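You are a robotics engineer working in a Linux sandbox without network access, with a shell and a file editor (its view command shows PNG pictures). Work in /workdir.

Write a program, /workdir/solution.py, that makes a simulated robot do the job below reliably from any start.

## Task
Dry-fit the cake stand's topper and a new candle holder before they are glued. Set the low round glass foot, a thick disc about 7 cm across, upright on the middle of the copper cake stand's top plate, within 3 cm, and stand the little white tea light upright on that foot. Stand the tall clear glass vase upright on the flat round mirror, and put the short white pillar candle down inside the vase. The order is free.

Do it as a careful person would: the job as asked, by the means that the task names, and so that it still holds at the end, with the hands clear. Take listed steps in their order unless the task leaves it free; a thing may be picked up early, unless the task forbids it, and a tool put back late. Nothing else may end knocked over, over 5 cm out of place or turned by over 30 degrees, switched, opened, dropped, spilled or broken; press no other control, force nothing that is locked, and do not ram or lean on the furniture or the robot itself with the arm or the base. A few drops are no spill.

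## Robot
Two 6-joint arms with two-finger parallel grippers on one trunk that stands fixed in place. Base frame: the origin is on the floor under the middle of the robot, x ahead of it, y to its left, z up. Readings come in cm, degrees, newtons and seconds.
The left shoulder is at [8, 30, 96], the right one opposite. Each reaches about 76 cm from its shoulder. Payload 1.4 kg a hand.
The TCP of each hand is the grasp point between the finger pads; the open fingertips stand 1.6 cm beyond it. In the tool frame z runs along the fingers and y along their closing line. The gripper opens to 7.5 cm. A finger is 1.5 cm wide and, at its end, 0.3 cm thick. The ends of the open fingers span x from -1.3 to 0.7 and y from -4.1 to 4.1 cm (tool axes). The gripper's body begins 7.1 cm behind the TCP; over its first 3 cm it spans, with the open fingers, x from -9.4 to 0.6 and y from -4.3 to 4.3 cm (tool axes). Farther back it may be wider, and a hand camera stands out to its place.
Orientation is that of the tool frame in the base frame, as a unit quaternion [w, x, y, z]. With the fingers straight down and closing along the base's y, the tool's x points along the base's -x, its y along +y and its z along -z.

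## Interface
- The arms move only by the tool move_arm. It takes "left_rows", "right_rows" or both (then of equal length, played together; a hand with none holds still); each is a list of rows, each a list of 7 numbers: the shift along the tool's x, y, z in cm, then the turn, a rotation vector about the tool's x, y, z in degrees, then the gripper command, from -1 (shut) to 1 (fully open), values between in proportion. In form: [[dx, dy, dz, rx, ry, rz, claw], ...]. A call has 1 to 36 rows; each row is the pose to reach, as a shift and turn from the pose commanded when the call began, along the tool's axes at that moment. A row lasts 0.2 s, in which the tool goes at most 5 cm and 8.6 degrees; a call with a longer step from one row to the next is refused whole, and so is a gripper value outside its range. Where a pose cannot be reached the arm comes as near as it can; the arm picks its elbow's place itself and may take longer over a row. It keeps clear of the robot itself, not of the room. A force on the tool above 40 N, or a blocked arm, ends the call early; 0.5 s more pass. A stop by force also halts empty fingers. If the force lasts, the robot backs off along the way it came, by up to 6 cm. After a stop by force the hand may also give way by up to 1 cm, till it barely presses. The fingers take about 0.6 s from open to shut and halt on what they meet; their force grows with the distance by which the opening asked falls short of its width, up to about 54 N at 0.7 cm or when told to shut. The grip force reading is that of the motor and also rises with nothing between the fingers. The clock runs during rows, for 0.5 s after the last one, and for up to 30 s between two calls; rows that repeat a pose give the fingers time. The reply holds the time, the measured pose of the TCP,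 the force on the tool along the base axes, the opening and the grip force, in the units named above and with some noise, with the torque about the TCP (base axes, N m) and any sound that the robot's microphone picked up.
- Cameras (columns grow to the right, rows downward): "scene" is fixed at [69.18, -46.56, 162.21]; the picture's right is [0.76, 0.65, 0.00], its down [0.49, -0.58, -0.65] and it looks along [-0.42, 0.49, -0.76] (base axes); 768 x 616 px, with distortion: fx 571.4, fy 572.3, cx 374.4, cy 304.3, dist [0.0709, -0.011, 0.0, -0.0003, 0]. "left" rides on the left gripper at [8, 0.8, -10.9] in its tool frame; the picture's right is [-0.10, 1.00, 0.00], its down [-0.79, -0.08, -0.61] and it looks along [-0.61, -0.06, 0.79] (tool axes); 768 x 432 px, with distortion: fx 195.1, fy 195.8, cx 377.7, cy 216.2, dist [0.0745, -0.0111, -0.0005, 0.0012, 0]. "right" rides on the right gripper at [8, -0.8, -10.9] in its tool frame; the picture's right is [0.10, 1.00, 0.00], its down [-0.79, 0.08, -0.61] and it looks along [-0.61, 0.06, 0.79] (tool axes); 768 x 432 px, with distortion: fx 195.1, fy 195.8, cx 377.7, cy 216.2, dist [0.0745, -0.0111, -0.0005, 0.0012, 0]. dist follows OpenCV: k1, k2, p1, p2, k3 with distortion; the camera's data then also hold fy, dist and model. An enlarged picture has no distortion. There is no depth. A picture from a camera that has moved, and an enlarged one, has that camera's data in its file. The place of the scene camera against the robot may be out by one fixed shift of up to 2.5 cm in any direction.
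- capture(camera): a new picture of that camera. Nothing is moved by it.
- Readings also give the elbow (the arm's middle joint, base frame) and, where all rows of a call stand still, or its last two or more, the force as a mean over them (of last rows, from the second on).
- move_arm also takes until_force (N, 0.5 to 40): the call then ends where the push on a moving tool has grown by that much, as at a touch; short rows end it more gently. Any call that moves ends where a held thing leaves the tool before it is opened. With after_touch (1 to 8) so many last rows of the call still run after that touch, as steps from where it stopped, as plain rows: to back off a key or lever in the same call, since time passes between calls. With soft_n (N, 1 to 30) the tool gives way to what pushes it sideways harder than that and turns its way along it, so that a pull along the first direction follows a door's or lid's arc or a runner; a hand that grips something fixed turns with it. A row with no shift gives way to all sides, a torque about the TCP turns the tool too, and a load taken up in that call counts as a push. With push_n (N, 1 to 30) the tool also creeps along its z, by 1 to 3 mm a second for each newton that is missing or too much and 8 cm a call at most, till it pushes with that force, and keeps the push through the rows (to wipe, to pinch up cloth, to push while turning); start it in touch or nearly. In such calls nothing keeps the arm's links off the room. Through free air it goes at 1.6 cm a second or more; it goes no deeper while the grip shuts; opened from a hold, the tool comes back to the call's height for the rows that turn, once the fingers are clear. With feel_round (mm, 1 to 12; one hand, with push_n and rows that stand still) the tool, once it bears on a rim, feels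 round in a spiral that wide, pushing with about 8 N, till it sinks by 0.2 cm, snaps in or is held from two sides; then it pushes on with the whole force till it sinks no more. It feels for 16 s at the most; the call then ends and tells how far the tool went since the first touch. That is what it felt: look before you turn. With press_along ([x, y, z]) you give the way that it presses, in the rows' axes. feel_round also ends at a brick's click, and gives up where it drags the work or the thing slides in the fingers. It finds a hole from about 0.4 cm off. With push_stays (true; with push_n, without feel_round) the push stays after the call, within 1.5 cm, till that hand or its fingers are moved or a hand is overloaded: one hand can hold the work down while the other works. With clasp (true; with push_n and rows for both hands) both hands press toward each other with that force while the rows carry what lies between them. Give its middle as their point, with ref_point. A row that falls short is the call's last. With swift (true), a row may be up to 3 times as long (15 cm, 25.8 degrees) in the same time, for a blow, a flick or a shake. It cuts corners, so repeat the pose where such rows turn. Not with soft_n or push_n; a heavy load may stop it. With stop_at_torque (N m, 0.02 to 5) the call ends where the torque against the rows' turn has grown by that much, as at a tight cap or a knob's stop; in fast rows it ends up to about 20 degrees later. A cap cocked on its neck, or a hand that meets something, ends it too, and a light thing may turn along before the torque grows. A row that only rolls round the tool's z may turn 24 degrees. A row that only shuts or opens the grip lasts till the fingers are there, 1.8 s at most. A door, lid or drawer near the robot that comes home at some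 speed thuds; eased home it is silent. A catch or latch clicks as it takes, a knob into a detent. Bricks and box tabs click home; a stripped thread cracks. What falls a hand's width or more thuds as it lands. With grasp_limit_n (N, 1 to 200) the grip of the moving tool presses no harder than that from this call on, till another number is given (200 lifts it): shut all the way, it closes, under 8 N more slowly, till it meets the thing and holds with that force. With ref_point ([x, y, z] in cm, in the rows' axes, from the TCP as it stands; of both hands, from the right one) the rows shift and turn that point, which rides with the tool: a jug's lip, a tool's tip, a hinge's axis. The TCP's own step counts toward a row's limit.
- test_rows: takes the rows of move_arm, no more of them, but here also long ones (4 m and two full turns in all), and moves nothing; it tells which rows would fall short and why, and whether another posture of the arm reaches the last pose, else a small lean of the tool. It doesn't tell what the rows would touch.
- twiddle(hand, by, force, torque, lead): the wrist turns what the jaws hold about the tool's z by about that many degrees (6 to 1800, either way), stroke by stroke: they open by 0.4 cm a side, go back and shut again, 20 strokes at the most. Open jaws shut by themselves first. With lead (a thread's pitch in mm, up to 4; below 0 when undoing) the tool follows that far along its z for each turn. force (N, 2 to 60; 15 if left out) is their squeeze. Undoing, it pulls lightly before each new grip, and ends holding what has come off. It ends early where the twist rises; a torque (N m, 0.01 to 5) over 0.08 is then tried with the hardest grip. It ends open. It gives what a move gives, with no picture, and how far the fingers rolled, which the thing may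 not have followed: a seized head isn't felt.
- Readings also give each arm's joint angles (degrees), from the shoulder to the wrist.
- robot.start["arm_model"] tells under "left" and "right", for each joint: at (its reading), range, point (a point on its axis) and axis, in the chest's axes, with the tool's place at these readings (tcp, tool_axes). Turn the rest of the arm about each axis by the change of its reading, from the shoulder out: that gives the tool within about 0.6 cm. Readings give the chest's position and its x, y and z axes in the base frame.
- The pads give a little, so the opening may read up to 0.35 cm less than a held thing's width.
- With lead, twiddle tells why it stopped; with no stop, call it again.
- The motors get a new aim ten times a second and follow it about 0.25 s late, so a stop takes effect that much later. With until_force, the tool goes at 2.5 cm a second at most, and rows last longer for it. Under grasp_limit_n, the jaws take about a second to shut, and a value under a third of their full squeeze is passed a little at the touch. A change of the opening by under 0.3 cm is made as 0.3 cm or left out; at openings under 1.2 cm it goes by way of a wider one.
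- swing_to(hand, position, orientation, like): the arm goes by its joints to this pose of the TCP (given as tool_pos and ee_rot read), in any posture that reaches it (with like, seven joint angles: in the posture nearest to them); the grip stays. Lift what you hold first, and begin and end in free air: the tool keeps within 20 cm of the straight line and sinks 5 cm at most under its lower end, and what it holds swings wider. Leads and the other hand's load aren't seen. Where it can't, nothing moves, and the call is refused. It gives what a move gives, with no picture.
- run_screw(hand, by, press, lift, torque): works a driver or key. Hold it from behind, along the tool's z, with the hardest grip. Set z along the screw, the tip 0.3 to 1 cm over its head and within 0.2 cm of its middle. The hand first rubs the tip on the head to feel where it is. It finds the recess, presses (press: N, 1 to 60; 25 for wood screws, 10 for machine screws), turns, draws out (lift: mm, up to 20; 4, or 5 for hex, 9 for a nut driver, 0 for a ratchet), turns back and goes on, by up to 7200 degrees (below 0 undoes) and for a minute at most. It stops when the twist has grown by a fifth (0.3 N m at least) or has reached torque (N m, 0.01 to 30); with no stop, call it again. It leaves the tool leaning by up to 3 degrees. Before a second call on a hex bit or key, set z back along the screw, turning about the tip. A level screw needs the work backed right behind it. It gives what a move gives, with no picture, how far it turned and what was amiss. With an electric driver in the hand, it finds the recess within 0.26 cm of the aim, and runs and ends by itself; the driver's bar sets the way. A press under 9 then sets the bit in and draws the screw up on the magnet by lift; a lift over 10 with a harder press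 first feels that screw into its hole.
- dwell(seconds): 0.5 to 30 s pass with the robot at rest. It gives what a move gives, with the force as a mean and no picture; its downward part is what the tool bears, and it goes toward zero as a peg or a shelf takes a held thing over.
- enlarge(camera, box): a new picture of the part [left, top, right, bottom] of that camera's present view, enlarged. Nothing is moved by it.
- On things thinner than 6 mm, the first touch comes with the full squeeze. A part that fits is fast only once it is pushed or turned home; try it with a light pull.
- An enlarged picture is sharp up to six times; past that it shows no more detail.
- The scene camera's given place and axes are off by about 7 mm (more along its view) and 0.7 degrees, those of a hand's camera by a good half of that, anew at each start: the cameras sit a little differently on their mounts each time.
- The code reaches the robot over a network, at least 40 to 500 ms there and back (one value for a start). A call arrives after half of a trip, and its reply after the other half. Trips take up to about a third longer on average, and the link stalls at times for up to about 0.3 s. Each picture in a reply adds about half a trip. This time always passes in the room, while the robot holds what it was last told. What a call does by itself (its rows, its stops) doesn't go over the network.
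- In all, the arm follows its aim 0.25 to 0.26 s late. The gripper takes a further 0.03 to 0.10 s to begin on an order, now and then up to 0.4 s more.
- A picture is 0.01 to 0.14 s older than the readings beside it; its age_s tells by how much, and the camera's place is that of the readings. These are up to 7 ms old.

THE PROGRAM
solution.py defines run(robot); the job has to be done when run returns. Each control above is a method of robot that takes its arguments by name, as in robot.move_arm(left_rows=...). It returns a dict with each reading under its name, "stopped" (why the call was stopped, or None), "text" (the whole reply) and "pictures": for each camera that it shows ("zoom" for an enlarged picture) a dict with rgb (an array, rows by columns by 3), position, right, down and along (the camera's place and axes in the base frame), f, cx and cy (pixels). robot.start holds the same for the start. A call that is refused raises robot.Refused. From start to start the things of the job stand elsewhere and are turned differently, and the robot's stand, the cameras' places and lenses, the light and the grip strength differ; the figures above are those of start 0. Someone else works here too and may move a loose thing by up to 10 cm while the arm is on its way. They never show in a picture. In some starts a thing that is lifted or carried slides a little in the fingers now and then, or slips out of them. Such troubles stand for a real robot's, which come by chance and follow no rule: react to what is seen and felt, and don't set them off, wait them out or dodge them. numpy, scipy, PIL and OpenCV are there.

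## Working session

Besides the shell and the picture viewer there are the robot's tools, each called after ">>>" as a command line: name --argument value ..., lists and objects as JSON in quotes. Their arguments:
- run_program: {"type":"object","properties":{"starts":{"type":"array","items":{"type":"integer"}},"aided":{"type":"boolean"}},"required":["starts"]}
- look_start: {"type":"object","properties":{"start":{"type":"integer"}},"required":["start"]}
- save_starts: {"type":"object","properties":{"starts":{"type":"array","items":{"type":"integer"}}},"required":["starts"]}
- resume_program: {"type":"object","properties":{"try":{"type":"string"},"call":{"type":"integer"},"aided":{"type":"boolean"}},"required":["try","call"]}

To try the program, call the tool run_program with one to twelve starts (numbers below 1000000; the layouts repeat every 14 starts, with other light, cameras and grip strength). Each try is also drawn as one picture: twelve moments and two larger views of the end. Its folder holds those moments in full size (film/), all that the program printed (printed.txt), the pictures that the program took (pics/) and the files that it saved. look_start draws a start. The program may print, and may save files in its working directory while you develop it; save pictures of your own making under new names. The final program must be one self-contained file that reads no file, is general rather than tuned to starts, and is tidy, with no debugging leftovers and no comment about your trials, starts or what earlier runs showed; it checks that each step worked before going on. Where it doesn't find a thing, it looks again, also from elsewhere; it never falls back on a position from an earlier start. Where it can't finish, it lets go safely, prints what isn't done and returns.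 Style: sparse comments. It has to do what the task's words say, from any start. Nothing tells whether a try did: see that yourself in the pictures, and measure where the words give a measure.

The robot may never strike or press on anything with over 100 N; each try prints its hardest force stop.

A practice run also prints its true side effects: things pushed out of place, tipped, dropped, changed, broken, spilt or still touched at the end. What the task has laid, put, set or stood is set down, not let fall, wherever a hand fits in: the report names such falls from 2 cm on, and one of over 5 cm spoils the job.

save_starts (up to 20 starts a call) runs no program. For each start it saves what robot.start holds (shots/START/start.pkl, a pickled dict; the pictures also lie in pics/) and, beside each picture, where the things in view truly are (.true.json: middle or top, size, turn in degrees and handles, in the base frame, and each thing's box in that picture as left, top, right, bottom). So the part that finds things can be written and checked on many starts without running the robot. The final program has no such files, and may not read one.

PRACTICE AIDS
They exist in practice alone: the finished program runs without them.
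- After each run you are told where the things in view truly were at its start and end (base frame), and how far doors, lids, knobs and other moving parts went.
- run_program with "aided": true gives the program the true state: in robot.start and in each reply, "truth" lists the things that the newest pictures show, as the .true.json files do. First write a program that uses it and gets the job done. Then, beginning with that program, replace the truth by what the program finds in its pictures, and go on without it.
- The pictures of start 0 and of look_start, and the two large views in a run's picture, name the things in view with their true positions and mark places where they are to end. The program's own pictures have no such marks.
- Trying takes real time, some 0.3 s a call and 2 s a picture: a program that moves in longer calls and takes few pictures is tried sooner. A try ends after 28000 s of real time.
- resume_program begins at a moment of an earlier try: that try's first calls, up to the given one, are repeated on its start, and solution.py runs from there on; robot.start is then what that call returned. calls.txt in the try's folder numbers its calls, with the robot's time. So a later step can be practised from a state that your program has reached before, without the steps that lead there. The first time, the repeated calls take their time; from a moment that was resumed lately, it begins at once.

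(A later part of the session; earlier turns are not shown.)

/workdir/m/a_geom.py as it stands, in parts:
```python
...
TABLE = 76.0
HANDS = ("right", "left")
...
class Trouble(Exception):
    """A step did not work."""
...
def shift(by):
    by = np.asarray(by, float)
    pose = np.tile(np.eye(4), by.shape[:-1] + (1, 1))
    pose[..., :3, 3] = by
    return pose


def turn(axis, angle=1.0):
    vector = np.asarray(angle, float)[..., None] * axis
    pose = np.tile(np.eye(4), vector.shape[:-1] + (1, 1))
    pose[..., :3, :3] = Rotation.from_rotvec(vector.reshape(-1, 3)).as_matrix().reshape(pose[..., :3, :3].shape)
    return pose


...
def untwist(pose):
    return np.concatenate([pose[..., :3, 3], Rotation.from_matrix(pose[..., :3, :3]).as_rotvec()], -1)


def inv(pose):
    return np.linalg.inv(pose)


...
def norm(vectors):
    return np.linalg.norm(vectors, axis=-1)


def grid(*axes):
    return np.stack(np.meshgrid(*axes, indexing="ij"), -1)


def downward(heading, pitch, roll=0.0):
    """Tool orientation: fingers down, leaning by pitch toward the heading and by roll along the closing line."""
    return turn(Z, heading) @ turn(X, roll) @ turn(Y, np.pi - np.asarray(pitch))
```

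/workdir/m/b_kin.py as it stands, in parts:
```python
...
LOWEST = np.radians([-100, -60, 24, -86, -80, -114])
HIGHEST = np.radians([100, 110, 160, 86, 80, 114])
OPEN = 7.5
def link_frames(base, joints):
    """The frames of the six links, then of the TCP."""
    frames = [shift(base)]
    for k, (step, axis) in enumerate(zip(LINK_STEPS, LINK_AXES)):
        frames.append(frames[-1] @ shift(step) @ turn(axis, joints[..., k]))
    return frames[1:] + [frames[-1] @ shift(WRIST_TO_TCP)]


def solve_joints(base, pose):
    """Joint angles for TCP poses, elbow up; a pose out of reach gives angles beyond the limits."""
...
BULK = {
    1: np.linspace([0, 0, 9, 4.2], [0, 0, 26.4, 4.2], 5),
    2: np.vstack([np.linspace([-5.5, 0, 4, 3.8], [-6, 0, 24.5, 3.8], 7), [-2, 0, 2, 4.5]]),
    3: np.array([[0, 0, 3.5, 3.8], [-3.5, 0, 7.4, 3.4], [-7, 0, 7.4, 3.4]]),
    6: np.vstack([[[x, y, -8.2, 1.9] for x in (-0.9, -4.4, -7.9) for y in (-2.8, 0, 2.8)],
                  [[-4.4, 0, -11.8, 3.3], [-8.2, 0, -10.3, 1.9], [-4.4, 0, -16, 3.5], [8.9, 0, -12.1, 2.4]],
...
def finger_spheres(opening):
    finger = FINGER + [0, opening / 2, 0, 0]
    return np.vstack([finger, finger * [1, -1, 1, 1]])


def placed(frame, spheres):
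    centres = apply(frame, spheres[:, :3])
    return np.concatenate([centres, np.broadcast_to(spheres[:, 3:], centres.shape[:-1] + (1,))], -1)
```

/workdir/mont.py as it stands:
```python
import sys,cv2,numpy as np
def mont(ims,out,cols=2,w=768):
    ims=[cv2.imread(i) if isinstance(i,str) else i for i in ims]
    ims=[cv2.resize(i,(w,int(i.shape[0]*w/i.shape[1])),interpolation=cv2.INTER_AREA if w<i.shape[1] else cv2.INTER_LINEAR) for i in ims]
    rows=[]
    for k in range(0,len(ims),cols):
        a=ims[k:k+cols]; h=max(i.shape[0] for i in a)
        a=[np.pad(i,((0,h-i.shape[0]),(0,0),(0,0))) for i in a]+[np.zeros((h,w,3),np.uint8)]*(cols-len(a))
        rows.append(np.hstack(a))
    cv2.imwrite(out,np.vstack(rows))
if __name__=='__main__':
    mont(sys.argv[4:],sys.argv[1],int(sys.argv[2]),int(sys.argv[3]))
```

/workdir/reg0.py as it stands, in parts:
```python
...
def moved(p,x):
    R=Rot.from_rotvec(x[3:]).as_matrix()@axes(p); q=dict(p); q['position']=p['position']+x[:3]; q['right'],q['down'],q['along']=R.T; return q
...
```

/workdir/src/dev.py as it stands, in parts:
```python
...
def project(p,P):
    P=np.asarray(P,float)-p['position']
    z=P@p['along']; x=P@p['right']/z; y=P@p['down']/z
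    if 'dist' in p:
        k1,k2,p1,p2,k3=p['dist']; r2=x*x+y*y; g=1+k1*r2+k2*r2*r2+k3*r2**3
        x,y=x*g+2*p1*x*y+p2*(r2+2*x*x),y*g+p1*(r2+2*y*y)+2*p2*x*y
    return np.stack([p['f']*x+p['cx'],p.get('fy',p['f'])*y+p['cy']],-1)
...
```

```bash
cd /workdir && cat > m/c_room.py <<'EOF'
from b_kin import *
# ---------------------------------------------------------------- the things and the room

@dataclass(eq=False)
class Thing:
    """A round thing; its frame lies in the middle of its underside."""
    name: str
    bulk: list                      # cylinders: radius, bottom, top
    seat: float = 0.0               # height of the surface that another thing stands on
    pose: np.ndarray = None

    @property
    def radius(self):
        return max(part[0] for part in self.bulk)

    @property
    def height(self):
        return self.bulk[-1][2]

    @property
    def place(self):
        return self.pose[:3, 3]

    def spheres(self):
        """Small spheres that line the thing from within."""
        rings = []
        for radius, bottom, top in self.bulk:
            size = min(0.8, (top - bottom) / 2)
            for z in np.linspace(bottom + size, top - size, int((top - bottom) / 4) + 1):
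                rings.append(np.c_[circle(radius - size, z, 8), np.full(8, size)])
        return np.vstack(rings)


def circle(radius, z, count):
    angles = np.arange(count) * 2 * np.pi / count
    return np.stack([radius * np.cos(angles), radius * np.sin(angles), np.full(count, z)], -1)


def cylinder_gap(spheres, x, y, radius, bottom, top):
    side = np.hypot(spheres[..., 0] - x, spheres[..., 1] - y) - radius
    end = np.maximum(bottom - spheres[..., 2], spheres[..., 2] - top)
    return np.hypot(side.clip(0), end.clip(0)) + np.maximum(side, end).clip(None, 0) - spheres[..., 3]


class Room:
    """Tells how far spheres stay from the table, the trunk, the things and the clutter."""
    CORNER = np.array([10, -60, TABLE])
    SHAPE = (90, 130, 40)

    def __init__(self, things):
        self.things = things
        self.distance = np.full(self.SHAPE, 20.0)

    def set_clutter(self, taken):
        self.distance = ndimage.distance_transform_edt(~taken) - ndimage.distance_transform_edt(taken)

    def gaps(self, spheres, ignore=(), table=True):
        x, z, size = spheres[..., 0], spheres[..., 2], spheres[..., 3]
        cells = (spheres[..., :3] - self.CORNER).reshape(-1, 3).T
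        gap = ndimage.map_coordinates(self.distance, cells, order=1, mode="nearest").reshape(x.shape) - size
        gap = np.minimum(gap, np.maximum(x - 14, z - 89.5) - size)
        gap = np.minimum(gap, cylinder_gap(spheres, 0, 0, 6, 0, 200))
        if table:
            gap = np.minimum(gap, z - TABLE - size)
        for thing in self.things:
            if thing.pose is not None and thing not in ignore:
                px, py, pz = thing.place
                for radius, bottom, top in thing.bulk:
                    gap = np.minimum(gap, cylinder_gap(spheres, px, py, radius, pz + bottom, pz + top))
        return gap
EOF
cat > m/e_arm.py <<'EOF'
from c_room import *
# ---------------------------------------------------------------- moving an arm

FRICTION = np.radians([0.25, 0.65, 0.4, 0.35, 0.2, 0.35])
USUAL_LAG = np.radians([0, 0, -0.3, 0.25, 0, 0])
LIMIT_RESERVE = np.radians([20, 6, 8, 1.5, 7, 3.5])


def resample(path, shares, along=None):
    along = np.linspace(0, 1, len(path)) if along is None else along
    return np.stack([np.interp(shares, along, column) for column in path.T], -1)


class Arm:
    """Joint angles here are the true ones: those read, plus an offset that the hand camera measures."""

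    def __init__(self, robot, hand, room):
        self.robot, self.hand, self.room = robot, hand, room
        self.side = 1 if hand == "left" else -1
        self.base = np.add(robot.start["chest position"], [*robot.start["arm_model"][hand]["point"][0][:2], 0])
        self.reply = robot.start
        self.aim = self.read_pose()
        self.given_mount = inv(self.aim) @ given_pose(robot.start["pictures"][hand])
        self.mount = self.given_mount
        self.offset = self.usual_offset = np.zeros(6)
        self.lag, self.sense = USUAL_LAG, np.zeros(6)
        self.opening = OPEN
        self.load, self.hold = None, None
        self.random = np.random.default_rng(0)

    def read(self, name):
        return self.reply[f"{self.hand}_{name}"]

    def read_pose(self):
        pose = shift(self.read("tool_pos"))
        pose[:3, :3] = Rotation.from_quat(np.roll(self.read("ee_rot"), -1)).as_matrix()
        return pose

    def tool(self, joints):
        return link_frames(self.base, joints)[-1]

    def solve(self, pose):
        return solve_joints(self.base, pose)

    def slack(self, joints):
        return slack(joints - self.offset)

    @property
    def joints(self):
        return self.solve(self.read_pose()) + self.offset

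    @property
    def pose(self):
        return self.tool(self.joints)

    def bulk(self, joints, opening=None):
        """The spheres of the arm without its fingers, and those of the fingers with what they hold."""
        frames = link_frames(self.base, joints)
        ends = finger_spheres(self.opening if opening is None else opening)
        if self.load:
            ends = np.vstack([ends, placed(self.hold, self.load.spheres())])
        return np.concatenate([placed(frames[k], part) for k, part in BULK.items()], -2), placed(frames[-1], ends)

    def gaps(self, joints):
        return self.room.gaps(np.concatenate(self.bulk(joints), -2), ignore=[self.load])

    def send(self, aims, **options):
        steps = untwist(inv(self.aim) @ aims)
        rows = np.c_[steps[:, :3], np.degrees(steps[:, 3:]), np.full(len(steps), 2 * self.opening / OPEN - 1)]
        self.reply = self.robot.move_arm(**{f"{self.hand}_rows": rows.tolist()}, **options)
        self.aim = aims[-1]
        if self.reply["stopped"]:
            self.aim = self.read_pose()
            self.reply = self.robot.swing_to(hand=self.hand, position=list(self.read("tool_pos")),
                                             orientation=list(self.read("ee_rot")))
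            raise Trouble(f"the {self.hand} arm was stopped")

    def set_fingers(self, opening, force=200):
        self.opening = opening
        self.send(np.array([self.aim] * 2), grasp_limit_n=force)

    def follow(self, path, pace=3.0):
        """Runs along a joint path at up to pace cm a row, leading each joint by its friction."""
        path = resample(path, np.linspace(0, 1, 200))
        aims = [self.solve(self.aim)]
        for before, after in zip(path, path[1:]):
            self.sense = np.clip(self.sense + (after - before) / np.radians(0.08), -1, 1)
            aims.append(after - self.offset + self.lag + self.sense * FRICTION)
        aims = np.clip(aims, LOWEST - LIMIT_RESERVE, HIGHEST + LIMIT_RESERVE)
        poses = self.tool(aims)
        steps = untwist(inv(poses[:-1]) @ poses[1:])
        along = np.cumsum([0, *np.maximum(norm(steps[:, :3]) / pace, norm(steps[:, 3:]) / np.radians(6)) + 1e-9])
        speeds = np.array([1.0] if along[-1] < 0.5 else [0.25, 0.6, *np.ones(int(along[-1])), 0.6, 0.3, 0.1])
        poses = self.tool(resample(aims, np.cumsum(speeds) / speeds.sum() * along[-1], along))
        for part in np.array_split(poses, (len(poses) + 35) // 36):
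            self.send(part)

    def glide(self, goal, pace=1.5):
        """Moves the tool in a straight line."""
        now = self.pose
        way = untwist(inv(now) @ goal) * np.linspace(0, 1, 12)[:, None]
        path = self.solve(now @ shift(way[:, :3]) @ turn(way[:, 3:]))
        if self.slack(path[-1]) < -LIMIT_RESERVE.min():
            raise Trouble(f"the {self.hand} arm cannot reach that far")
        self.follow(path, pace)

    def settle(self, goal, within=0.15, tries=4):
        """Works off what the tool trails behind a goal in free air."""
        wanted = self.solve(goal)
        for _ in range(tries):
            error = untwist(inv(self.pose) @ goal)
            if norm(error[:3]) < within and norm(error[3:]) < np.radians(1):
                break
            self.lag = np.clip(self.lag + 0.8 * (wanted - self.joints), -0.06, 0.06)
            self.follow(np.array([self.joints, wanted]))

    def route(self, goal):
        """A short joint path that keeps clear of the room, found by bending the straight one at random."""
        knots = np.linspace(self.joints, goal, 5)
        blend = resample(np.eye(5), np.linspace(0, 1, 33))
        bends = np.array([[0, 0.7, 1, 0.7, 0], [0, 1, 0.4, 0, 0], [0, 0, 0.4, 1, 0]]).T
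        for spread, count in ((0, 1), (0.3, 120), (0.2, 60), (0.1, 60), (0.05, 60)):
            noise = self.random.normal(0, spread, (count, 3, 6)) * [0.5, 1, 1, 1, 0.5, 0.5]
            noise[0] = 0
            tries = knots + bends @ noise
            tries[:, 1:-1] = tries[:, 1:-1].clip(LOWEST + self.offset, HIGHEST + self.offset)
            paths = blend @ tries
            gaps = self.gaps(paths).min(-1)
            tools = self.tool(paths)
            steps = norm(np.diff(tools[..., :3, 3], axis=1)) + 10 * norm(np.diff(paths, axis=1))
            strain = 3 * (3.5 - gaps).clip(0) ** 2
            if self.load:
                strain += 10 * (1 - (tools @ self.hold)[..., 2, 2])
            best = np.argmin((steps * (1 + strain[:, 1:] + strain[:, :-1])).sum(1))
            knots, gaps = tries[best], gaps[best]
            if gaps.min() > min(3, gaps[0] - 0.05, gaps[-1] - 0.05):
                break
        if gaps.min() < min(1.5, gaps[0] - 0.3, gaps[-1] - 0.3):
            raise Trouble(f"there is no free way for the {self.hand} arm")
        return knots

    def travel(self, goal):
        if norm(self.solve(goal) - self.joints) > 0.01:
            self.follow(self.route(self.solve(goal)), 2.0 if self.load else 3.5)

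    def outlook(self, swing, reach=34, height=107, pitch=20, spin=0):
        """A pose above everything; swing counts in degrees toward the other arm."""
        heading = -self.side * np.radians(swing)
        place = [self.base[0] + reach * np.cos(heading), self.base[1] + reach * np.sin(heading), height]
        return shift(place) @ downward(heading, np.radians(pitch)) @ turn(Z, np.radians(spin))

    def park(self):
        self.travel(self.outlook(-50, reach=26))
EOF
cat > m/f_plan.py <<'EOF'
from e_arm import *
# ---------------------------------------------------------------- choosing how to take a thing

HEADINGS = turn(Z, np.radians(np.arange(0, 360, 10)))


@dataclass
class Grip:
    """How a thing is taken: a point of the tool is brought to a point of the thing."""
    on_tool: tuple
    on_thing: list                  # the choices
    best_pitch: float
    opening: float
    width: tuple                    # least and most that the fingers read while they hold it
    force: float = 200
    rise: float = 4.5               # how far above the grasp the hand comes and goes

    def choices(self):
        """Tool poses in the thing's frame, and what each costs."""
        for point, pitch in itertools.product(self.on_thing, range(0, 61, 5)):
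            cost = ((pitch - self.best_pitch) / 15) ** 2
            yield shift(point) @ downward(0, np.radians(pitch)) @ shift(np.negative(self.on_tool)), cost


def stance_costs(arm, tools, rise, opening, touched, body_ignores=()):
    """What it costs to stand at each tool pose and to rise from it; infinite where the arm can't."""
    joints = arm.solve(shift(np.linspace(0, rise, 3)[:, None] * Z)[:, None] @ tools)
    reserve = np.degrees(arm.slack(joints).min(0))
    able = reserve > 1
    costs = np.full(len(tools), np.inf)
    if able.any():
        joints = joints[:, able]
        body, ends = arm.bulk(joints, opening)
        gap = np.minimum(arm.room.gaps(body, body_ignores).min((0, 2)),
                         arm.room.gaps(ends, touched, table=False).min((0, 2)) + 0.5)
        costs[able] = (np.where(gap > 1, (4 - gap).clip(0) ** 2, np.inf) + ((8 - reserve[able]).clip(0) / 5) ** 2
                       + joints[0, :, 4] ** 2 + 0.5 * joints[0, :, 5] ** 2)
    return costs
EOF
cat >> m/a_geom.py <<'EOF'


def given_pose(picture):
    pose = shift(picture["position"])
    pose[:3, :3] = Rotation.from_matrix(np.array([picture[axis] for axis in ("right", "down", "along")]).T).as_matrix()
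    return pose
EOF
cat > devlib.py <<'EOF'
import sys, json, glob, pickle
sys.path.insert(0,'/workdir/m')
import numpy as np
np.set_printoptions(linewidth=200,suppress=True,precision=2)
def layout(i):
    d={}
    for f in glob.glob(f'/workdir/shots/{i}/pics/*.true.json'):
        j=json.load(open(f)); j=j if isinstance(j,list) else j.get('things',j)
        for x in j: d[x['name']]=np.array(x.get('centre',x.get('top')))
    return d
class Stub:
    def __init__(s,i): s.start=pickle.load(open(f'/workdir/shots/{i}/start.pkl','rb'))
EOF
cat > t.py <<'EOF'
from devlib import *
from f_plan import *
import time
def world(i):
    L=layout(i)
    T=dict(stand=Thing('cake stand',[(6,0,8),(10.3,8,12),(2.5,12,20),(8.1,20,22.9)],21.6),mirror=Thing('round mirror',[(6.35,0,.3)],.3),
     foot=Thing('glass foot',[(3.6,0,1.7),(2.2,1.7,2.45)],2.45),light=Thing('tea light',[(1.9,0,1.7),(.5,1.7,3.6)]),vase=Thing('glass vase',[(4.1,0,18)],.9),candle=Thing('short pillar candle',[(2.9,0,9.4)]))
    for t in T.values(): t.pose=shift([*L[t.name][:2],76])
    room=Room(list(T.values())); S=T['stand'].place
    g=grid(*[np.arange(n) for n in Room.SHAPE])+Room.CORNER; tk=np.zeros(Room.SHAPE,bool)
    for dx,dy,r,h in ((26.1,7.8,5.3,20.6),(26.7,16.8,5.3,24.6),(32.2,1.1,5.7,6.8),(16.8,19,8,4)):
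        tk|=(np.hypot(g[...,0]-S[0]-dx,g[...,1]-S[1]-dy)<r)&(g[...,2]<76+h)
    room.set_clutter(tk)
    return T,room
G=dict(foot=Grip((0,0,1.3),[(0,0,.8)],20,7.5,(6,7.4)),light=Grip((0,0,1.3),[(0,0,.8)],20,6.2,(3,4.2)),vase=Grip((-1.2,0,-1.2),[(0,3.95,17.7),(0,-3.95,17.7)],20,3.4,(.2,1)),candle=Grip((0,0,1.3),[(0,0,8.6)],20,7.5,(5,6),rise=3))
if __name__=='__main__':
  for i in range(14):
    T,room=world(i); r=Stub(i); arms=[Arm(r,h,room) for h in HANDS]; t0=time.time(); print('--',i)
    for n,m in (('foot','stand'),('light','foot'),('vase','mirror'),('candle','vase')):
        th,su,g=T[n],T[m],G[n]; dest=su.place+Z*su.seat; rise=3.5
        if n=='candle': dest=dest+Z*7.2; rise=11.5
        txt=''
        for a in arms:
            best=[]; pk=[]
            for k,(tool,c) in enumerate(g.choices()):
                c1=stance_costs(a,th.pose@HEADINGS@tool,g.rise,g.opening,[th]); c2=stance_costs(a,shift(dest)@HEADINGS@tool,rise,g.opening,[th,su,T['stand'] if n=='light' else None],[th])
                best.append((c+c1.min()+c2.min(),k%13*5,c1.argmin()*10,c2.argmin()*10,c1.min(),c2.min())); pk.append(c1.min()+c)
            b=min(best); txt+=f' | {a.hand[0]} {b[0]:5.1f} p{b[1]:2d} h{b[2]:3d}>{b[3]:3d} ({b[4]:.1f},{b[5]:.1f}) pick {min(pk):.1f}'
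        print(f'{n:6s}',txt); th.pose=shift(dest)
    print('t',time.time()-t0)
EOF
python3 t.py
```

```text
-- 0
foot    | r   8.7 p45 h 60> 60 (6.0,0.0) pick 8.7 | l   4.2 p20 h 40>340 (4.2,0.0) pick 4.2
light   | r   inf p 0 h320>  0 (1.1,inf) pick 1.8 | l   1.9 p20 h350>340 (1.9,0.0) pick 1.3
vase    | r   0.0 p20 h 10> 40 (0.0,0.0) pick 0.0 | l   inf p 0 h  0>  0 (inf,inf) pick inf
candle  | r   1.2 p35 h 50> 30 (0.1,0.0) pick 1.1 | l   1.8 p40 h330>310 (0.0,0.0) pick 1.8
t 0.31537652015686035
-- 1
foot    | r   9.5 p45 h 70> 60 (6.7,0.0) pick 9.5 | l   6.5 p15 h280>340 (6.4,0.0) pick 6.3
light   | r   inf p 0 h320>  0 (2.7,inf) pick 1.8 | l   4.6 p15 h320>340 (4.3,0.2) pick 3.4
vase    | r   0.0 p20 h 20> 40 (0.0,0.0) pick 0.0 | l   6.7 p50 h320>320 (2.7,0.0) pick 6.7
candle  | r   1.8 p40 h 30> 30 (0.0,0.0) pick 1.8 | l   4.4 p50 h330>310 (0.4,0.0) pick 4.4
t 0.3118717670440674
-- 2
foot    | r   8.7 p45 h 20> 60 (5.9,0.0) pick 0.5 | l   0.5 p20 h 20>340 (0.4,0.0) pick 0.4
light   | r   inf p 0 h 40>  0 (0.0,inf) pick 0.0 | l   0.0 p20 h300>340 (0.0,0.0) pick 0.0
vase    | r   0.0 p20 h  0> 30 (0.0,0.0) pick 0.0 | l  10.9 p55 h290>310 (5.5,0.0) pick 10.9
candle  | r   1.8 p40 h 30> 30 (0.0,0.0) pick 1.8 | l   5.5 p55 h330>310 (0.0,0.0) pick 5.4
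t 0.30019569396972656
-- 3
foot    | r   inf p 0 h  0>  0 (inf,inf) pick inf | l   inf p 0 h  0>  0 (inf,inf) pick inf
light   | r   inf p 0 h320>  0 (1.2,inf) pick 1.6 | l   0.6 p15 h320>340 (0.3,0.2) pick 0.4
vase    | r   0.0 p20 h 10> 40 (0.0,0.0) pick 0.0 | l   inf p 0 h  0>  0 (inf,inf) pick inf
candle  | r   2.9 p40 h 60> 30 (1.2,0.0) pick 2.9 | l   1.1 p35 h350>310 (0.1,0.0) pick 1.1
t 0.32848215103149414
-- 4
foot    | r   inf p 0 h  0>  0 (inf,inf) pick inf | l   inf p 0 h  0>  0 (inf,inf) pick inf
light   | r   4.9 p40 h110> 60 (3.1,0.0) pick 2.9 | l   1.8 p15 h330>340 (1.6,0.1) pick 1.7
vase    | r   0.0 p20 h 10> 40 (0.0,0.0) pick 0.0 | l   inf p 0 h  0>  0 (inf,inf) pick inf
candle  | r   0.4 p25 h 70> 30 (0.3,0.0) pick 0.4 | l   1.4 p35 h340>310 (0.4,0.0) pick 0.5
t 0.35472917556762695
-- 5
foot    | r   inf p 0 h  0>  0 (inf,inf) pick inf | l   inf p 0 h  0>  0 (inf,inf) pick inf
light   | r   9.6 p45 h 40> 50 (5.8,0.9) pick 0.1 | l   0.0 p20 h320>340 (0.0,0.0) pick 0.0
vase    | r   0.1 p25 h  0> 20 (0.0,0.0) pick 0.1 | l   inf p 0 h  0>  0 (inf,inf) pick inf
candle  | r   3.0 p45 h  0> 30 (0.3,0.0) pick 3.0 | l   3.0 p45 h  0>310 (0.2,0.0) pick 3.0
t 0.2672097682952881
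-- 6
foot    | r   9.7 p45 h100> 60 (6.9,0.0) pick 9.7 | l   inf p 0 h260>  0 (8.4,inf) pick 10.2
light   | r   inf p 0 h350>  0 (0.4,inf) pick 0.7 | l   0.0 p20 h320>340 (0.0,0.0) pick 0.0
vase    | r   0.0 p20 h 10> 40 (0.0,0.0) pick 0.0 | l   inf p 0 h  0>  0 (inf,inf) pick inf
candle  | r   7.2 p60 h 40> 30 (0.0,0.1) pick 7.1 | l   2.2 p40 h 20>310 (0.4,0.0) pick 2.2
t 0.3043632507324219
-- 7
foot    | r   inf p 0 h  0>  0 (inf,inf) pick inf | l   8.3 p30 h 30>  0 (7.8,0.0) pick 8.3
light   | r   inf p 0 h 50>  0 (0.0,inf) pick 0.0 | l   0.0 p20 h310>  0 (0.0,0.0) pick 0.0
vase    | r   0.1 p20 h 10> 10 (0.0,0.1) pick 0.0 | l  12.0 p60 h310>320 (4.9,0.0) pick 12.0
candle  | r   7.3 p60 h 40> 30 (0.1,0.1) pick 7.2 | l   6.0 p55 h330>330 (0.5,0.0) pick 5.9
t 0.23436331748962402
-- 8
foot    | r   inf p 0 h  0>  0 (inf,inf) pick inf | l   9.3 p30 h290>340 (8.9,0.0) pick 9.3
light   | r   9.7 p45 h 40> 50 (5.8,1.0) pick 0.0 | l   0.0 p20 h310>340 (0.0,0.0) pick 0.0
vase    | r   0.6 p30 h340> 20 (0.2,0.0) pick 0.6 | l   inf p 0 h  0>  0 (inf,inf) pick inf
candle  | r   3.9 p45 h350> 30 (1.1,0.0) pick 3.9 | l   3.4 p45 h350>310 (0.6,0.0) pick 3.4
t 0.26554393768310547
-- 9
foot    | r   inf p 0 h  0>  0 (inf,inf) pick inf | l   4.7 p20 h 40>340 (4.7,0.0) pick 4.7
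light   | r   5.6 p40 h130> 60 (3.8,0.0) pick 2.0 | l   0.4 p25 h320>340 (0.3,0.0) pick 0.4
vase    | r   0.0 p20 h  0> 40 (0.0,0.0) pick 0.0 | l   inf p 0 h  0>  0 (inf,inf) pick inf
candle  | r   0.3 p25 h 10> 30 (0.1,0.0) pick 0.3 | l   1.5 p35 h 10>310 (0.5,0.0) pick 0.2
t 0.3306455612182617
-- 10
foot    | r   inf p 0 h  0>  0 (inf,inf) pick inf | l   9.8 p35 h320>340 (8.8,0.0) pick 9.8
light   | r   inf p 0 h350>  0 (0.4,inf) pick 0.7 | l   0.1 p20 h330>340 (0.1,0.0) pick 0.1
vase    | r   0.0 p20 h  0> 40 (0.0,0.0) pick 0.0 | l   inf p 0 h  0>  0 (inf,inf) pick inf
candle  | r   1.4 p35 h 10> 30 (0.4,0.0) pick 1.4 | l   1.5 p35 h 10>310 (0.5,0.0) pick 0.1
t 0.30667924880981445
-- 11
foot    | r   7.9 p35 h 60> 60 (6.9,0.1) pick 7.3 | l   3.7 p10 h 40>340 (3.2,0.1) pick 3.6
light   | r   6.2 p40 h130> 60 (4.4,0.0) pick 1.9 | l   0.4 p25 h320>340 (0.3,0.0) pick 0.4
vase    | r   0.0 p20 h 10> 40 (0.0,0.0) pick 0.0 | l   inf p 0 h  0>  0 (inf,inf) pick inf
candle  | r   0.8 p30 h 70> 30 (0.4,0.0) pick 0.8 | l   1.1 p35 h350>310 (0.1,0.0) pick 0.6
t 0.33426761627197266
-- 12
foot    | r   inf p 0 h  0>  0 (inf,inf) pick inf | l   inf p 0 h  0>  0 (inf,inf) pick inf
light   | r   inf p 0 h320>  0 (2.4,inf) pick 2.7 | l   2.1 p15 h330>340 (1.8,0.2) pick 1.9
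vase    | r   0.0 p20 h 10> 40 (0.0,0.0) pick 0.0 | l   inf p 0 h  0>  0 (inf,inf) pick inf
candle  | r   2.9 p40 h 60> 30 (1.2,0.0) pick 2.9 | l   1.1 p35 h350>310 (0.1,0.0) pick 1.1
t 0.31040072441101074
-- 13
foot    | r   inf p 0 h  0>  0 (inf,inf) pick inf | l   inf p 0 h  0>  0 (inf,inf) pick inf
light   | r   9.6 p45 h 40> 50 (5.8,1.0) pick 1.4 | l   5.2 p40 h 50>340 (3.4,0.0) pick 4.0
vase    | r   0.0 p20 h 10> 30 (0.0,0.0) pick 0.0 | l   inf p 0 h  0>  0 (inf,inf) pick inf
candle  | r   5.6 p55 h 10> 30 (0.1,0.0) pick 5.6 | l   5.1 p50 h  0>310 (1.1,0.0) pick 5.1
t 0.26349616050720215
```

```bash
cd /workdir && cp t.py tplan.py && cat > t.py <<'EOF'
from tplan import *
def bestgap(a,th,tool0,opening,rise):
    out=(-9,)
    for p in range(-20,61,5):
        tools=th.pose@turn(Z,np.radians(np.arange(0,360,5)))@shift([0,0,tool0])@downward(0,np.radians(p))@shift([0,0,-1.3])
        j=a.solve(shift(np.linspace(0,rise,3)[:,None]*Z)[:,None]@tools); ok=np.degrees(a.slack(j).min(0))>2
        if not ok.any(): continue
        b,e=a.bulk(j,opening); gb=a.room.gaps(b).min(0); ge=a.room.gaps(e,[th],False).min(0)
        g=np.c_[gb,ge]; m=np.where(ok,g.min(1),-9); k=m.argmax()
        if m[k]>out[0]: out=(round(m[k],1),p,k*5,g[k].argmin())
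    return '%4.1f p%3d h%3d s%2d'%out if len(out)>1 else '        -        '
for i in range(14):
    T,room=world(i); r=Stub(i); arms=[Arm(r,h,room) for h in HANDS]; s=f'{i:2d}'
    for stage in range(2):
        for z,o in ((.8,7.5),(2.2,6.2)):
            s+=' | '+' / '.join(bestgap(a,T['foot'],z,o,4) for a in arms)
        T['vase'].pose=T['mirror'].pose; T['candle'].pose=T['mirror'].pose; s+=' ||'
    print(s)
EOF
python3 t.py
```

```text
 0 |  1.6 p 45 h 60 s28 /  2.2 p 15 h285 s 3 |  2.2 p 45 h 60 s42 /  2.6 p 15 h 35 s41 || |  1.6 p 45 h 60 s28 /  2.2 p 15 h285 s 3 |  2.2 p 45 h 60 s42 /  2.6 p 15 h 35 s41 ||
 1 |  1.0 p 45 h 70 s43 /  1.7 p 10 h285 s 3 |  1.6 p 45 h 70 s43 /  1.8 p 10 h285 s 3 || |  1.0 p 45 h 70 s43 /  1.7 p 10 h285 s 3 |  1.6 p 45 h 70 s43 /  1.8 p 10 h285 s 3 ||
 2 |  3.7 p 35 h 50 s43 /  3.6 p 35 h 45 s42 |  4.4 p 35 h 50 s43 /  4.3 p-20 h225 s53 || |  2.9 p 40 h 80 s28 /  3.6 p 20 h 15 s41 |  3.1 p 35 h 15 s41 /  4.1 p 20 h 15 s41 ||
 3 |  0.2 p 50 h 90 s28 /  0.4 p  5 h 30 s41 |  0.7 p 50 h 80 s43 /  1.1 p  5 h 25 s41 || |  0.2 p 50 h 90 s28 /  0.8 p  0 h280 s 3 |  1.4 p 50 h 90 s44 /  1.1 p  0 h275 s53 ||
 4 |  0.4 p 35 h105 s16 /  0.6 p-15 h235 s53 |  0.9 p 50 h 60 s54 /  1.2 p-20 h235 s41 || |  2.9 p 40 h120 s44 /  1.8 p -5 h260 s56 |  3.1 p 40 h120 s44 /  2.0 p  0 h265 s28 ||
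 5 | -0.5 p 45 h 45 s41 /  0.5 p 25 h290 s53 |  0.1 p 45 h 45 s41 /  0.9 p 25 h290 s53 || |  0.5 p 45 h 60 s42 /  0.5 p 25 h290 s53 |  1.5 p 50 h 70 s43 /  0.9 p 25 h290 s53 ||
 6 |  1.5 p 45 h100 s44 /  1.7 p-15 h255 s53 |  2.1 p 45 h100 s44 /  2.1 p-15 h255 s53 || |  1.5 p 45 h100 s44 /  1.7 p-10 h260 s53 |  2.1 p 45 h100 s44 /  2.1 p-10 h260 s53 ||
 7 |         -         /  1.6 p 40 h 45 s41 |         -         /  2.5 p 45 h 50 s41 || |         -         /  1.6 p 40 h 45 s41 |         -         /  2.3 p 30 h 30 s41 ||
 8 |  0.2 p 50 h 55 s28 /  1.1 p 25 h295 s53 |  1.0 p 50 h 55 s41 /  1.3 p 30 h 35 s41 || |  0.2 p 50 h 55 s28 /  1.1 p 25 h295 s53 |  1.0 p 50 h 55 s41 /  1.3 p 30 h 35 s41 ||
 9 |  0.1 p 35 h 50 s16 /  1.7 p 20 h 35 s28 |  0.3 p 35 h 40 s16 /  2.1 p 20 h 40 s41 || |  1.7 p 40 h 75 s43 /  2.5 p 10 h290 s53 |  2.5 p 45 h 80 s43 /  2.9 p 10 h290 s 3 ||
10 | -1.2 p 55 h 50 s28 /  1.4 p 35 h  5 s31 | -1.2 p 60 h 10 s28 /  1.7 p 35 h  5 s28 || | -1.2 p 55 h 40 s28 /  1.7 p 35 h 15 s 3 |  0.2 p 55 h 35 s28 /  2.6 p 35 h 10 s 9 ||
11 |  1.3 p 30 h 60 s41 /  2.0 p 10 h 35 s53 |  1.6 p 30 h 55 s53 /  2.6 p 10 h 35 s53 || |  1.6 p 45 h 95 s28 /  2.2 p 10 h285 s28 |  2.8 p 45 h 90 s44 /  2.6 p 10 h 35 s41 ||
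12 |  0.2 p 45 h 55 s54 /  0.4 p  5 h 35 s41 |  0.9 p 50 h 55 s54 /  1.0 p  5 h 35 s41 || |  1.6 p 45 h 95 s28 /  1.7 p-15 h250 s 4 |  2.4 p 45 h 95 s44 /  2.1 p  0 h265 s 4 ||
13 |  0.2 p 45 h 55 s54 /  0.6 p 25 h290 s53 |  1.0 p 50 h 55 s54 /  0.9 p 25 h290 s28 || |  0.7 p 45 h 60 s42 /  0.6 p 25 h290 s53 |  1.6 p 50 h 70 s28 /  0.9 p 25 h290 s28 ||
```

```bash
cd /workdir && cat > t.py <<'EOF'
import sys; sys.path.insert(0,'src')
from devlib import *
import dev, reg0
from b_kin import *
from mont import mont
out=[]
for run,st in (('008_start2',2),('008_start8',8)):
    s,views=pickle.load(open(f'runs/{run}/log.pkl.reg','rb')); S=layout(st)["cake stand's top plate"]
    c=[]
    for h,p,y,r in views:
        q=reg0.moved(p,y); u=dev.project(q,[S[0],S[1],88]); 
        if 60<u[0]<700 and 40<u[1]<400 and (np.r_[S[:2],88]-q['position'])@q['along']>0: c.append((q['position'][2],q))
    c.sort(key=lambda a:a[0])
    for z,q in c[:3:2]:
        d=S[:2]-q['position'][:2]; d/=norm(d); side=np.array([d[1],-d[0],0])
        g=grid(np.arange(26,-3,-.04),np.arange(-14,14,.04)); P=np.r_[S[:2],76]+g[...,:1]*Z+g[...,1:]*side
        uv=dev.project(q,P).astype(np.float32); im=cv2.remap(q['rgb'][...,::-1].copy(),uv[...,0],uv[...,1],cv2.INTER_CUBIC)
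        for k in range(-14,27,2):
            col=(0,0,255) if k%10==0 else (255,200,0)
            if k<14: im[::4,int((k+14)/.04)]=col
            if k>-3: im[int((26-k)/.04),::4]=col
        out.append(im); print(q['position'])
mont(out,'v/a.png',2,700)
EOF
python3 t.py
```

```text
[ 41.14 -16.93  95.63]
[ 34.95 -13.21  97.46]
[ 43.24 -19.54  96.58]
[ 37.05 -15.72  97.67]
```

View /workdir/v/a.png

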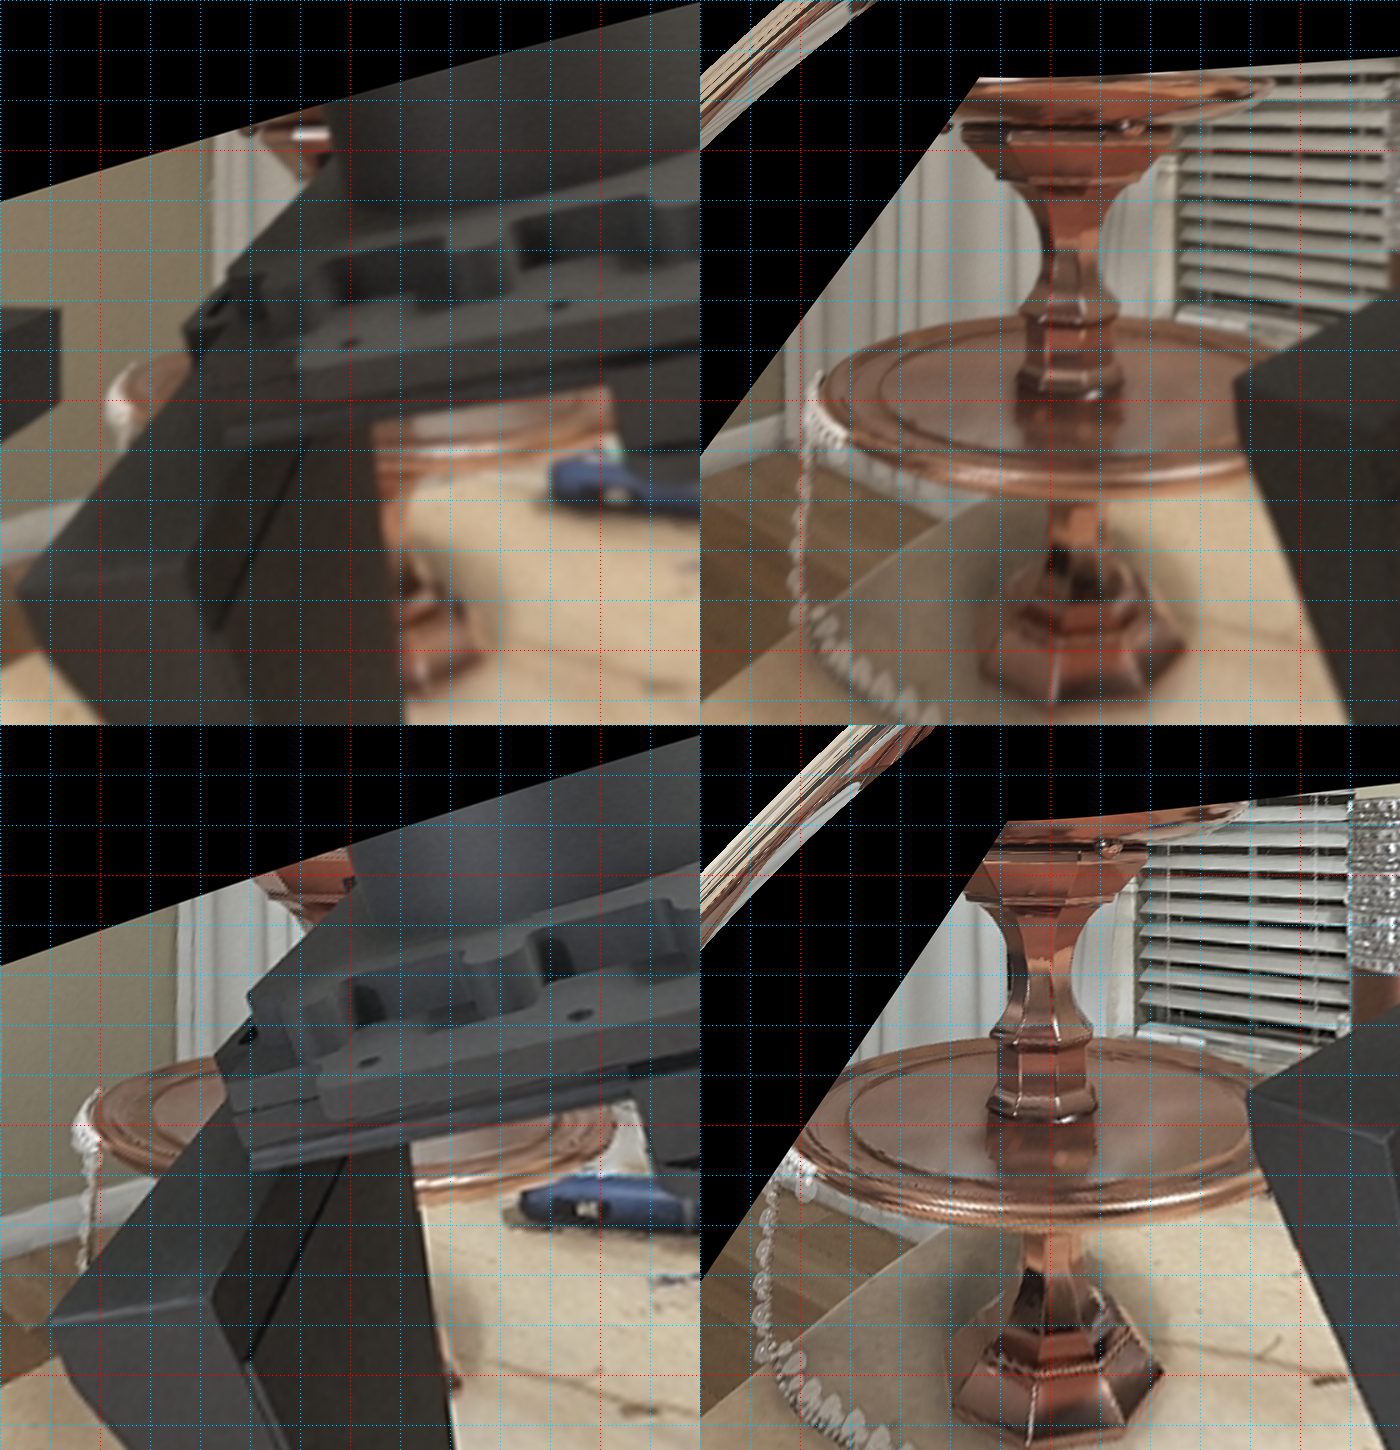

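```bash
cd /workdir && sed -i 's/\[(6,0,8),(10.3,8,12),(2.5,12,20),(8.1,20,22.9)\]/[(4.4,0,21),(10.2,9.5,11),(8.1,21,22.9)]/' tplan.py && cat > t.py <<'EOF'
from tplan import *
def bestgap(a,th,tool0,opening,rise):
    out=(-9,)
    for p in range(-20,61,5):
        tools=th.pose@turn(Z,np.radians(np.arange(0,360,5)))@shift([0,0,tool0])@downward(0,np.radians(p))@shift([0,0,-1.3])
        j=a.solve(shift(np.linspace(0,rise,3)[:,None]*Z)[:,None]@tools); ok=np.degrees(a.slack(j).min(0))>2
        if not ok.any(): continue
        b,e=a.bulk(j,opening); gb=a.room.gaps(b).min(0); ge=a.room.gaps(e,[th],False).min(0)
        g=np.c_[gb,ge]; m=np.where(ok,g.min(1),-9); k=m.argmax()
        if m[k]>out[0]: out=(round(m[k],1),p,k*5,g[k].argmin())
    return '%4.1f p%3d h%3d s%2d'%out if len(out)>1 else '        -        '
if __name__=='__main__':
  for i in range(14):
    T,room=world(i); r=Stub(i); arms=[Arm(r,h,room) for h in HANDS]; s=f'{i:2d}'
    for stage in range(2):
        for z,o,ri in ((.8,7.5,2),(2.2,6.2,1.5)):
            s+=' | '+' / '.join(bestgap(a,T['foot'],z,o,ri) for a in arms)
        T['vase'].pose=T['mirror'].pose; T['candle'].pose=T['mirror'].pose; s+=' ||'
    print(s)
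EOF
python3 t.py
```

```text
 0 |  1.6 p 45 h 60 s28 /  2.2 p 15 h 35 s41 |  2.6 p 45 h 65 s43 /  2.6 p 15 h 35 s 3 || |  1.6 p 45 h 60 s28 /  2.2 p 15 h 35 s41 |  2.6 p 45 h 65 s43 /  2.6 p 15 h 35 s 3 ||
 1 |  1.1 p 45 h 70 s43 /  1.7 p 10 h285 s 3 |  1.7 p 45 h 70 s43 /  1.9 p 15 h 30 s28 || |  1.1 p 45 h 70 s43 /  1.7 p 10 h285 s 3 |  1.7 p 45 h 70 s43 /  1.9 p 15 h 30 s28 ||
 2 |  3.8 p 35 h 50 s43 /  3.7 p 35 h 45 s42 |  4.5 p 35 h 75 s44 /  4.4 p-20 h225 s53 || |  3.0 p 30 h 15 s41 /  3.6 p 20 h 15 s 9 |  4.3 p 40 h 85 s28 /  4.2 p 20 h 15 s28 ||
 3 |  0.2 p 45 h 85 s43 /  0.8 p  5 h 25 s41 |  0.8 p 50 h 80 s16 /  1.5 p  5 h 20 s41 || |  0.2 p 45 h 85 s43 /  0.8 p  5 h 25 s41 |  1.5 p 50 h 90 s43 /  1.6 p  5 h290 s28 ||
 4 |  0.4 p 35 h105 s16 /  0.7 p -5 h 25 s41 |  1.0 p 30 h105 s44 /  1.2 p-15 h235 s41 || |  3.1 p-20 h300 s28 /  1.8 p -5 h260 s56 |  3.6 p 40 h120 s44 /  2.2 p  0 h280 s28 ||
 5 | -0.1 p 45 h 40 s41 /  0.6 p 25 h290 s53 |  0.3 p 45 h 45 s41 /  1.0 p 25 h290 s53 || |  0.6 p 45 h 60 s42 /  0.6 p 25 h290 s53 |  1.6 p 50 h 70 s28 /  1.0 p 25 h290 s53 ||
 6 |  1.6 p 45 h100 s28 /  1.8 p-15 h255 s53 |  2.7 p 45 h100 s44 /  2.3 p  0 h275 s53 || |  1.6 p 45 h100 s28 /  1.8 p-10 h260 s53 |  2.7 p 45 h100 s44 /  2.3 p  0 h275 s53 ||
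 7 |         -         /  1.6 p 40 h 45 s 9 |         -         /  2.6 p 45 h 50 s41 || |         -         /  1.6 p 40 h 45 s 9 |         -         /  2.4 p 30 h 30 s 9 ||
 8 |  0.2 p 50 h 40 s28 /  1.2 p 25 h295 s53 |  1.6 p 50 h 60 s28 /  1.7 p 25 h295 s53 || |  0.2 p 50 h 40 s28 /  1.2 p 25 h295 s53 |  1.6 p 50 h 60 s28 /  1.7 p 25 h295 s53 ||
 9 |  0.1 p 35 h 50 s16 /  1.7 p 20 h 35 s53 |  0.4 p 35 h 55 s32 /  2.2 p 20 h 40 s41 || |  1.8 p 40 h 75 s43 /  2.5 p 10 h290 s 3 |  2.8 p 45 h 85 s43 /  2.9 p 10 h290 s 3 ||
10 | -1.2 p 55 h 50 s28 /  1.4 p 35 h  5 s31 | -0.6 p 55 h 50 s18 /  1.7 p 35 h  5 s28 || | -1.2 p 55 h 40 s28 /  1.7 p 35 h 15 s 3 |  0.2 p 55 h 35 s28 /  2.6 p 35 h 10 s 9 ||
11 |  1.6 p 30 h 65 s42 /  2.0 p 10 h 35 s53 |  1.7 p 30 h 60 s53 /  2.6 p 10 h 35 s53 || |  1.8 p 40 h 90 s44 /  2.4 p 10 h285 s53 |  3.0 p 45 h 95 s28 /  2.9 p 10 h285 s53 ||
12 |  0.2 p 45 h 50 s43 /  0.5 p  5 h 35 s53 |  0.9 p 50 h 50 s43 /  1.1 p  5 h 35 s53 || |  1.6 p 45 h 90 s28 /  1.7 p  0 h265 s53 |  3.0 p 45 h 95 s44 /  2.2 p  0 h265 s53 ||
13 |  0.4 p 45 h 50 s55 /  0.7 p 25 h290 s53 |  1.0 p 50 h 55 s54 /  1.1 p 25 h 30 s41 || |  1.0 p 45 h 65 s43 /  0.7 p 25 h290 s53 |  1.7 p 45 h 65 s43 /  1.1 p 25 h 30 s41 ||
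```

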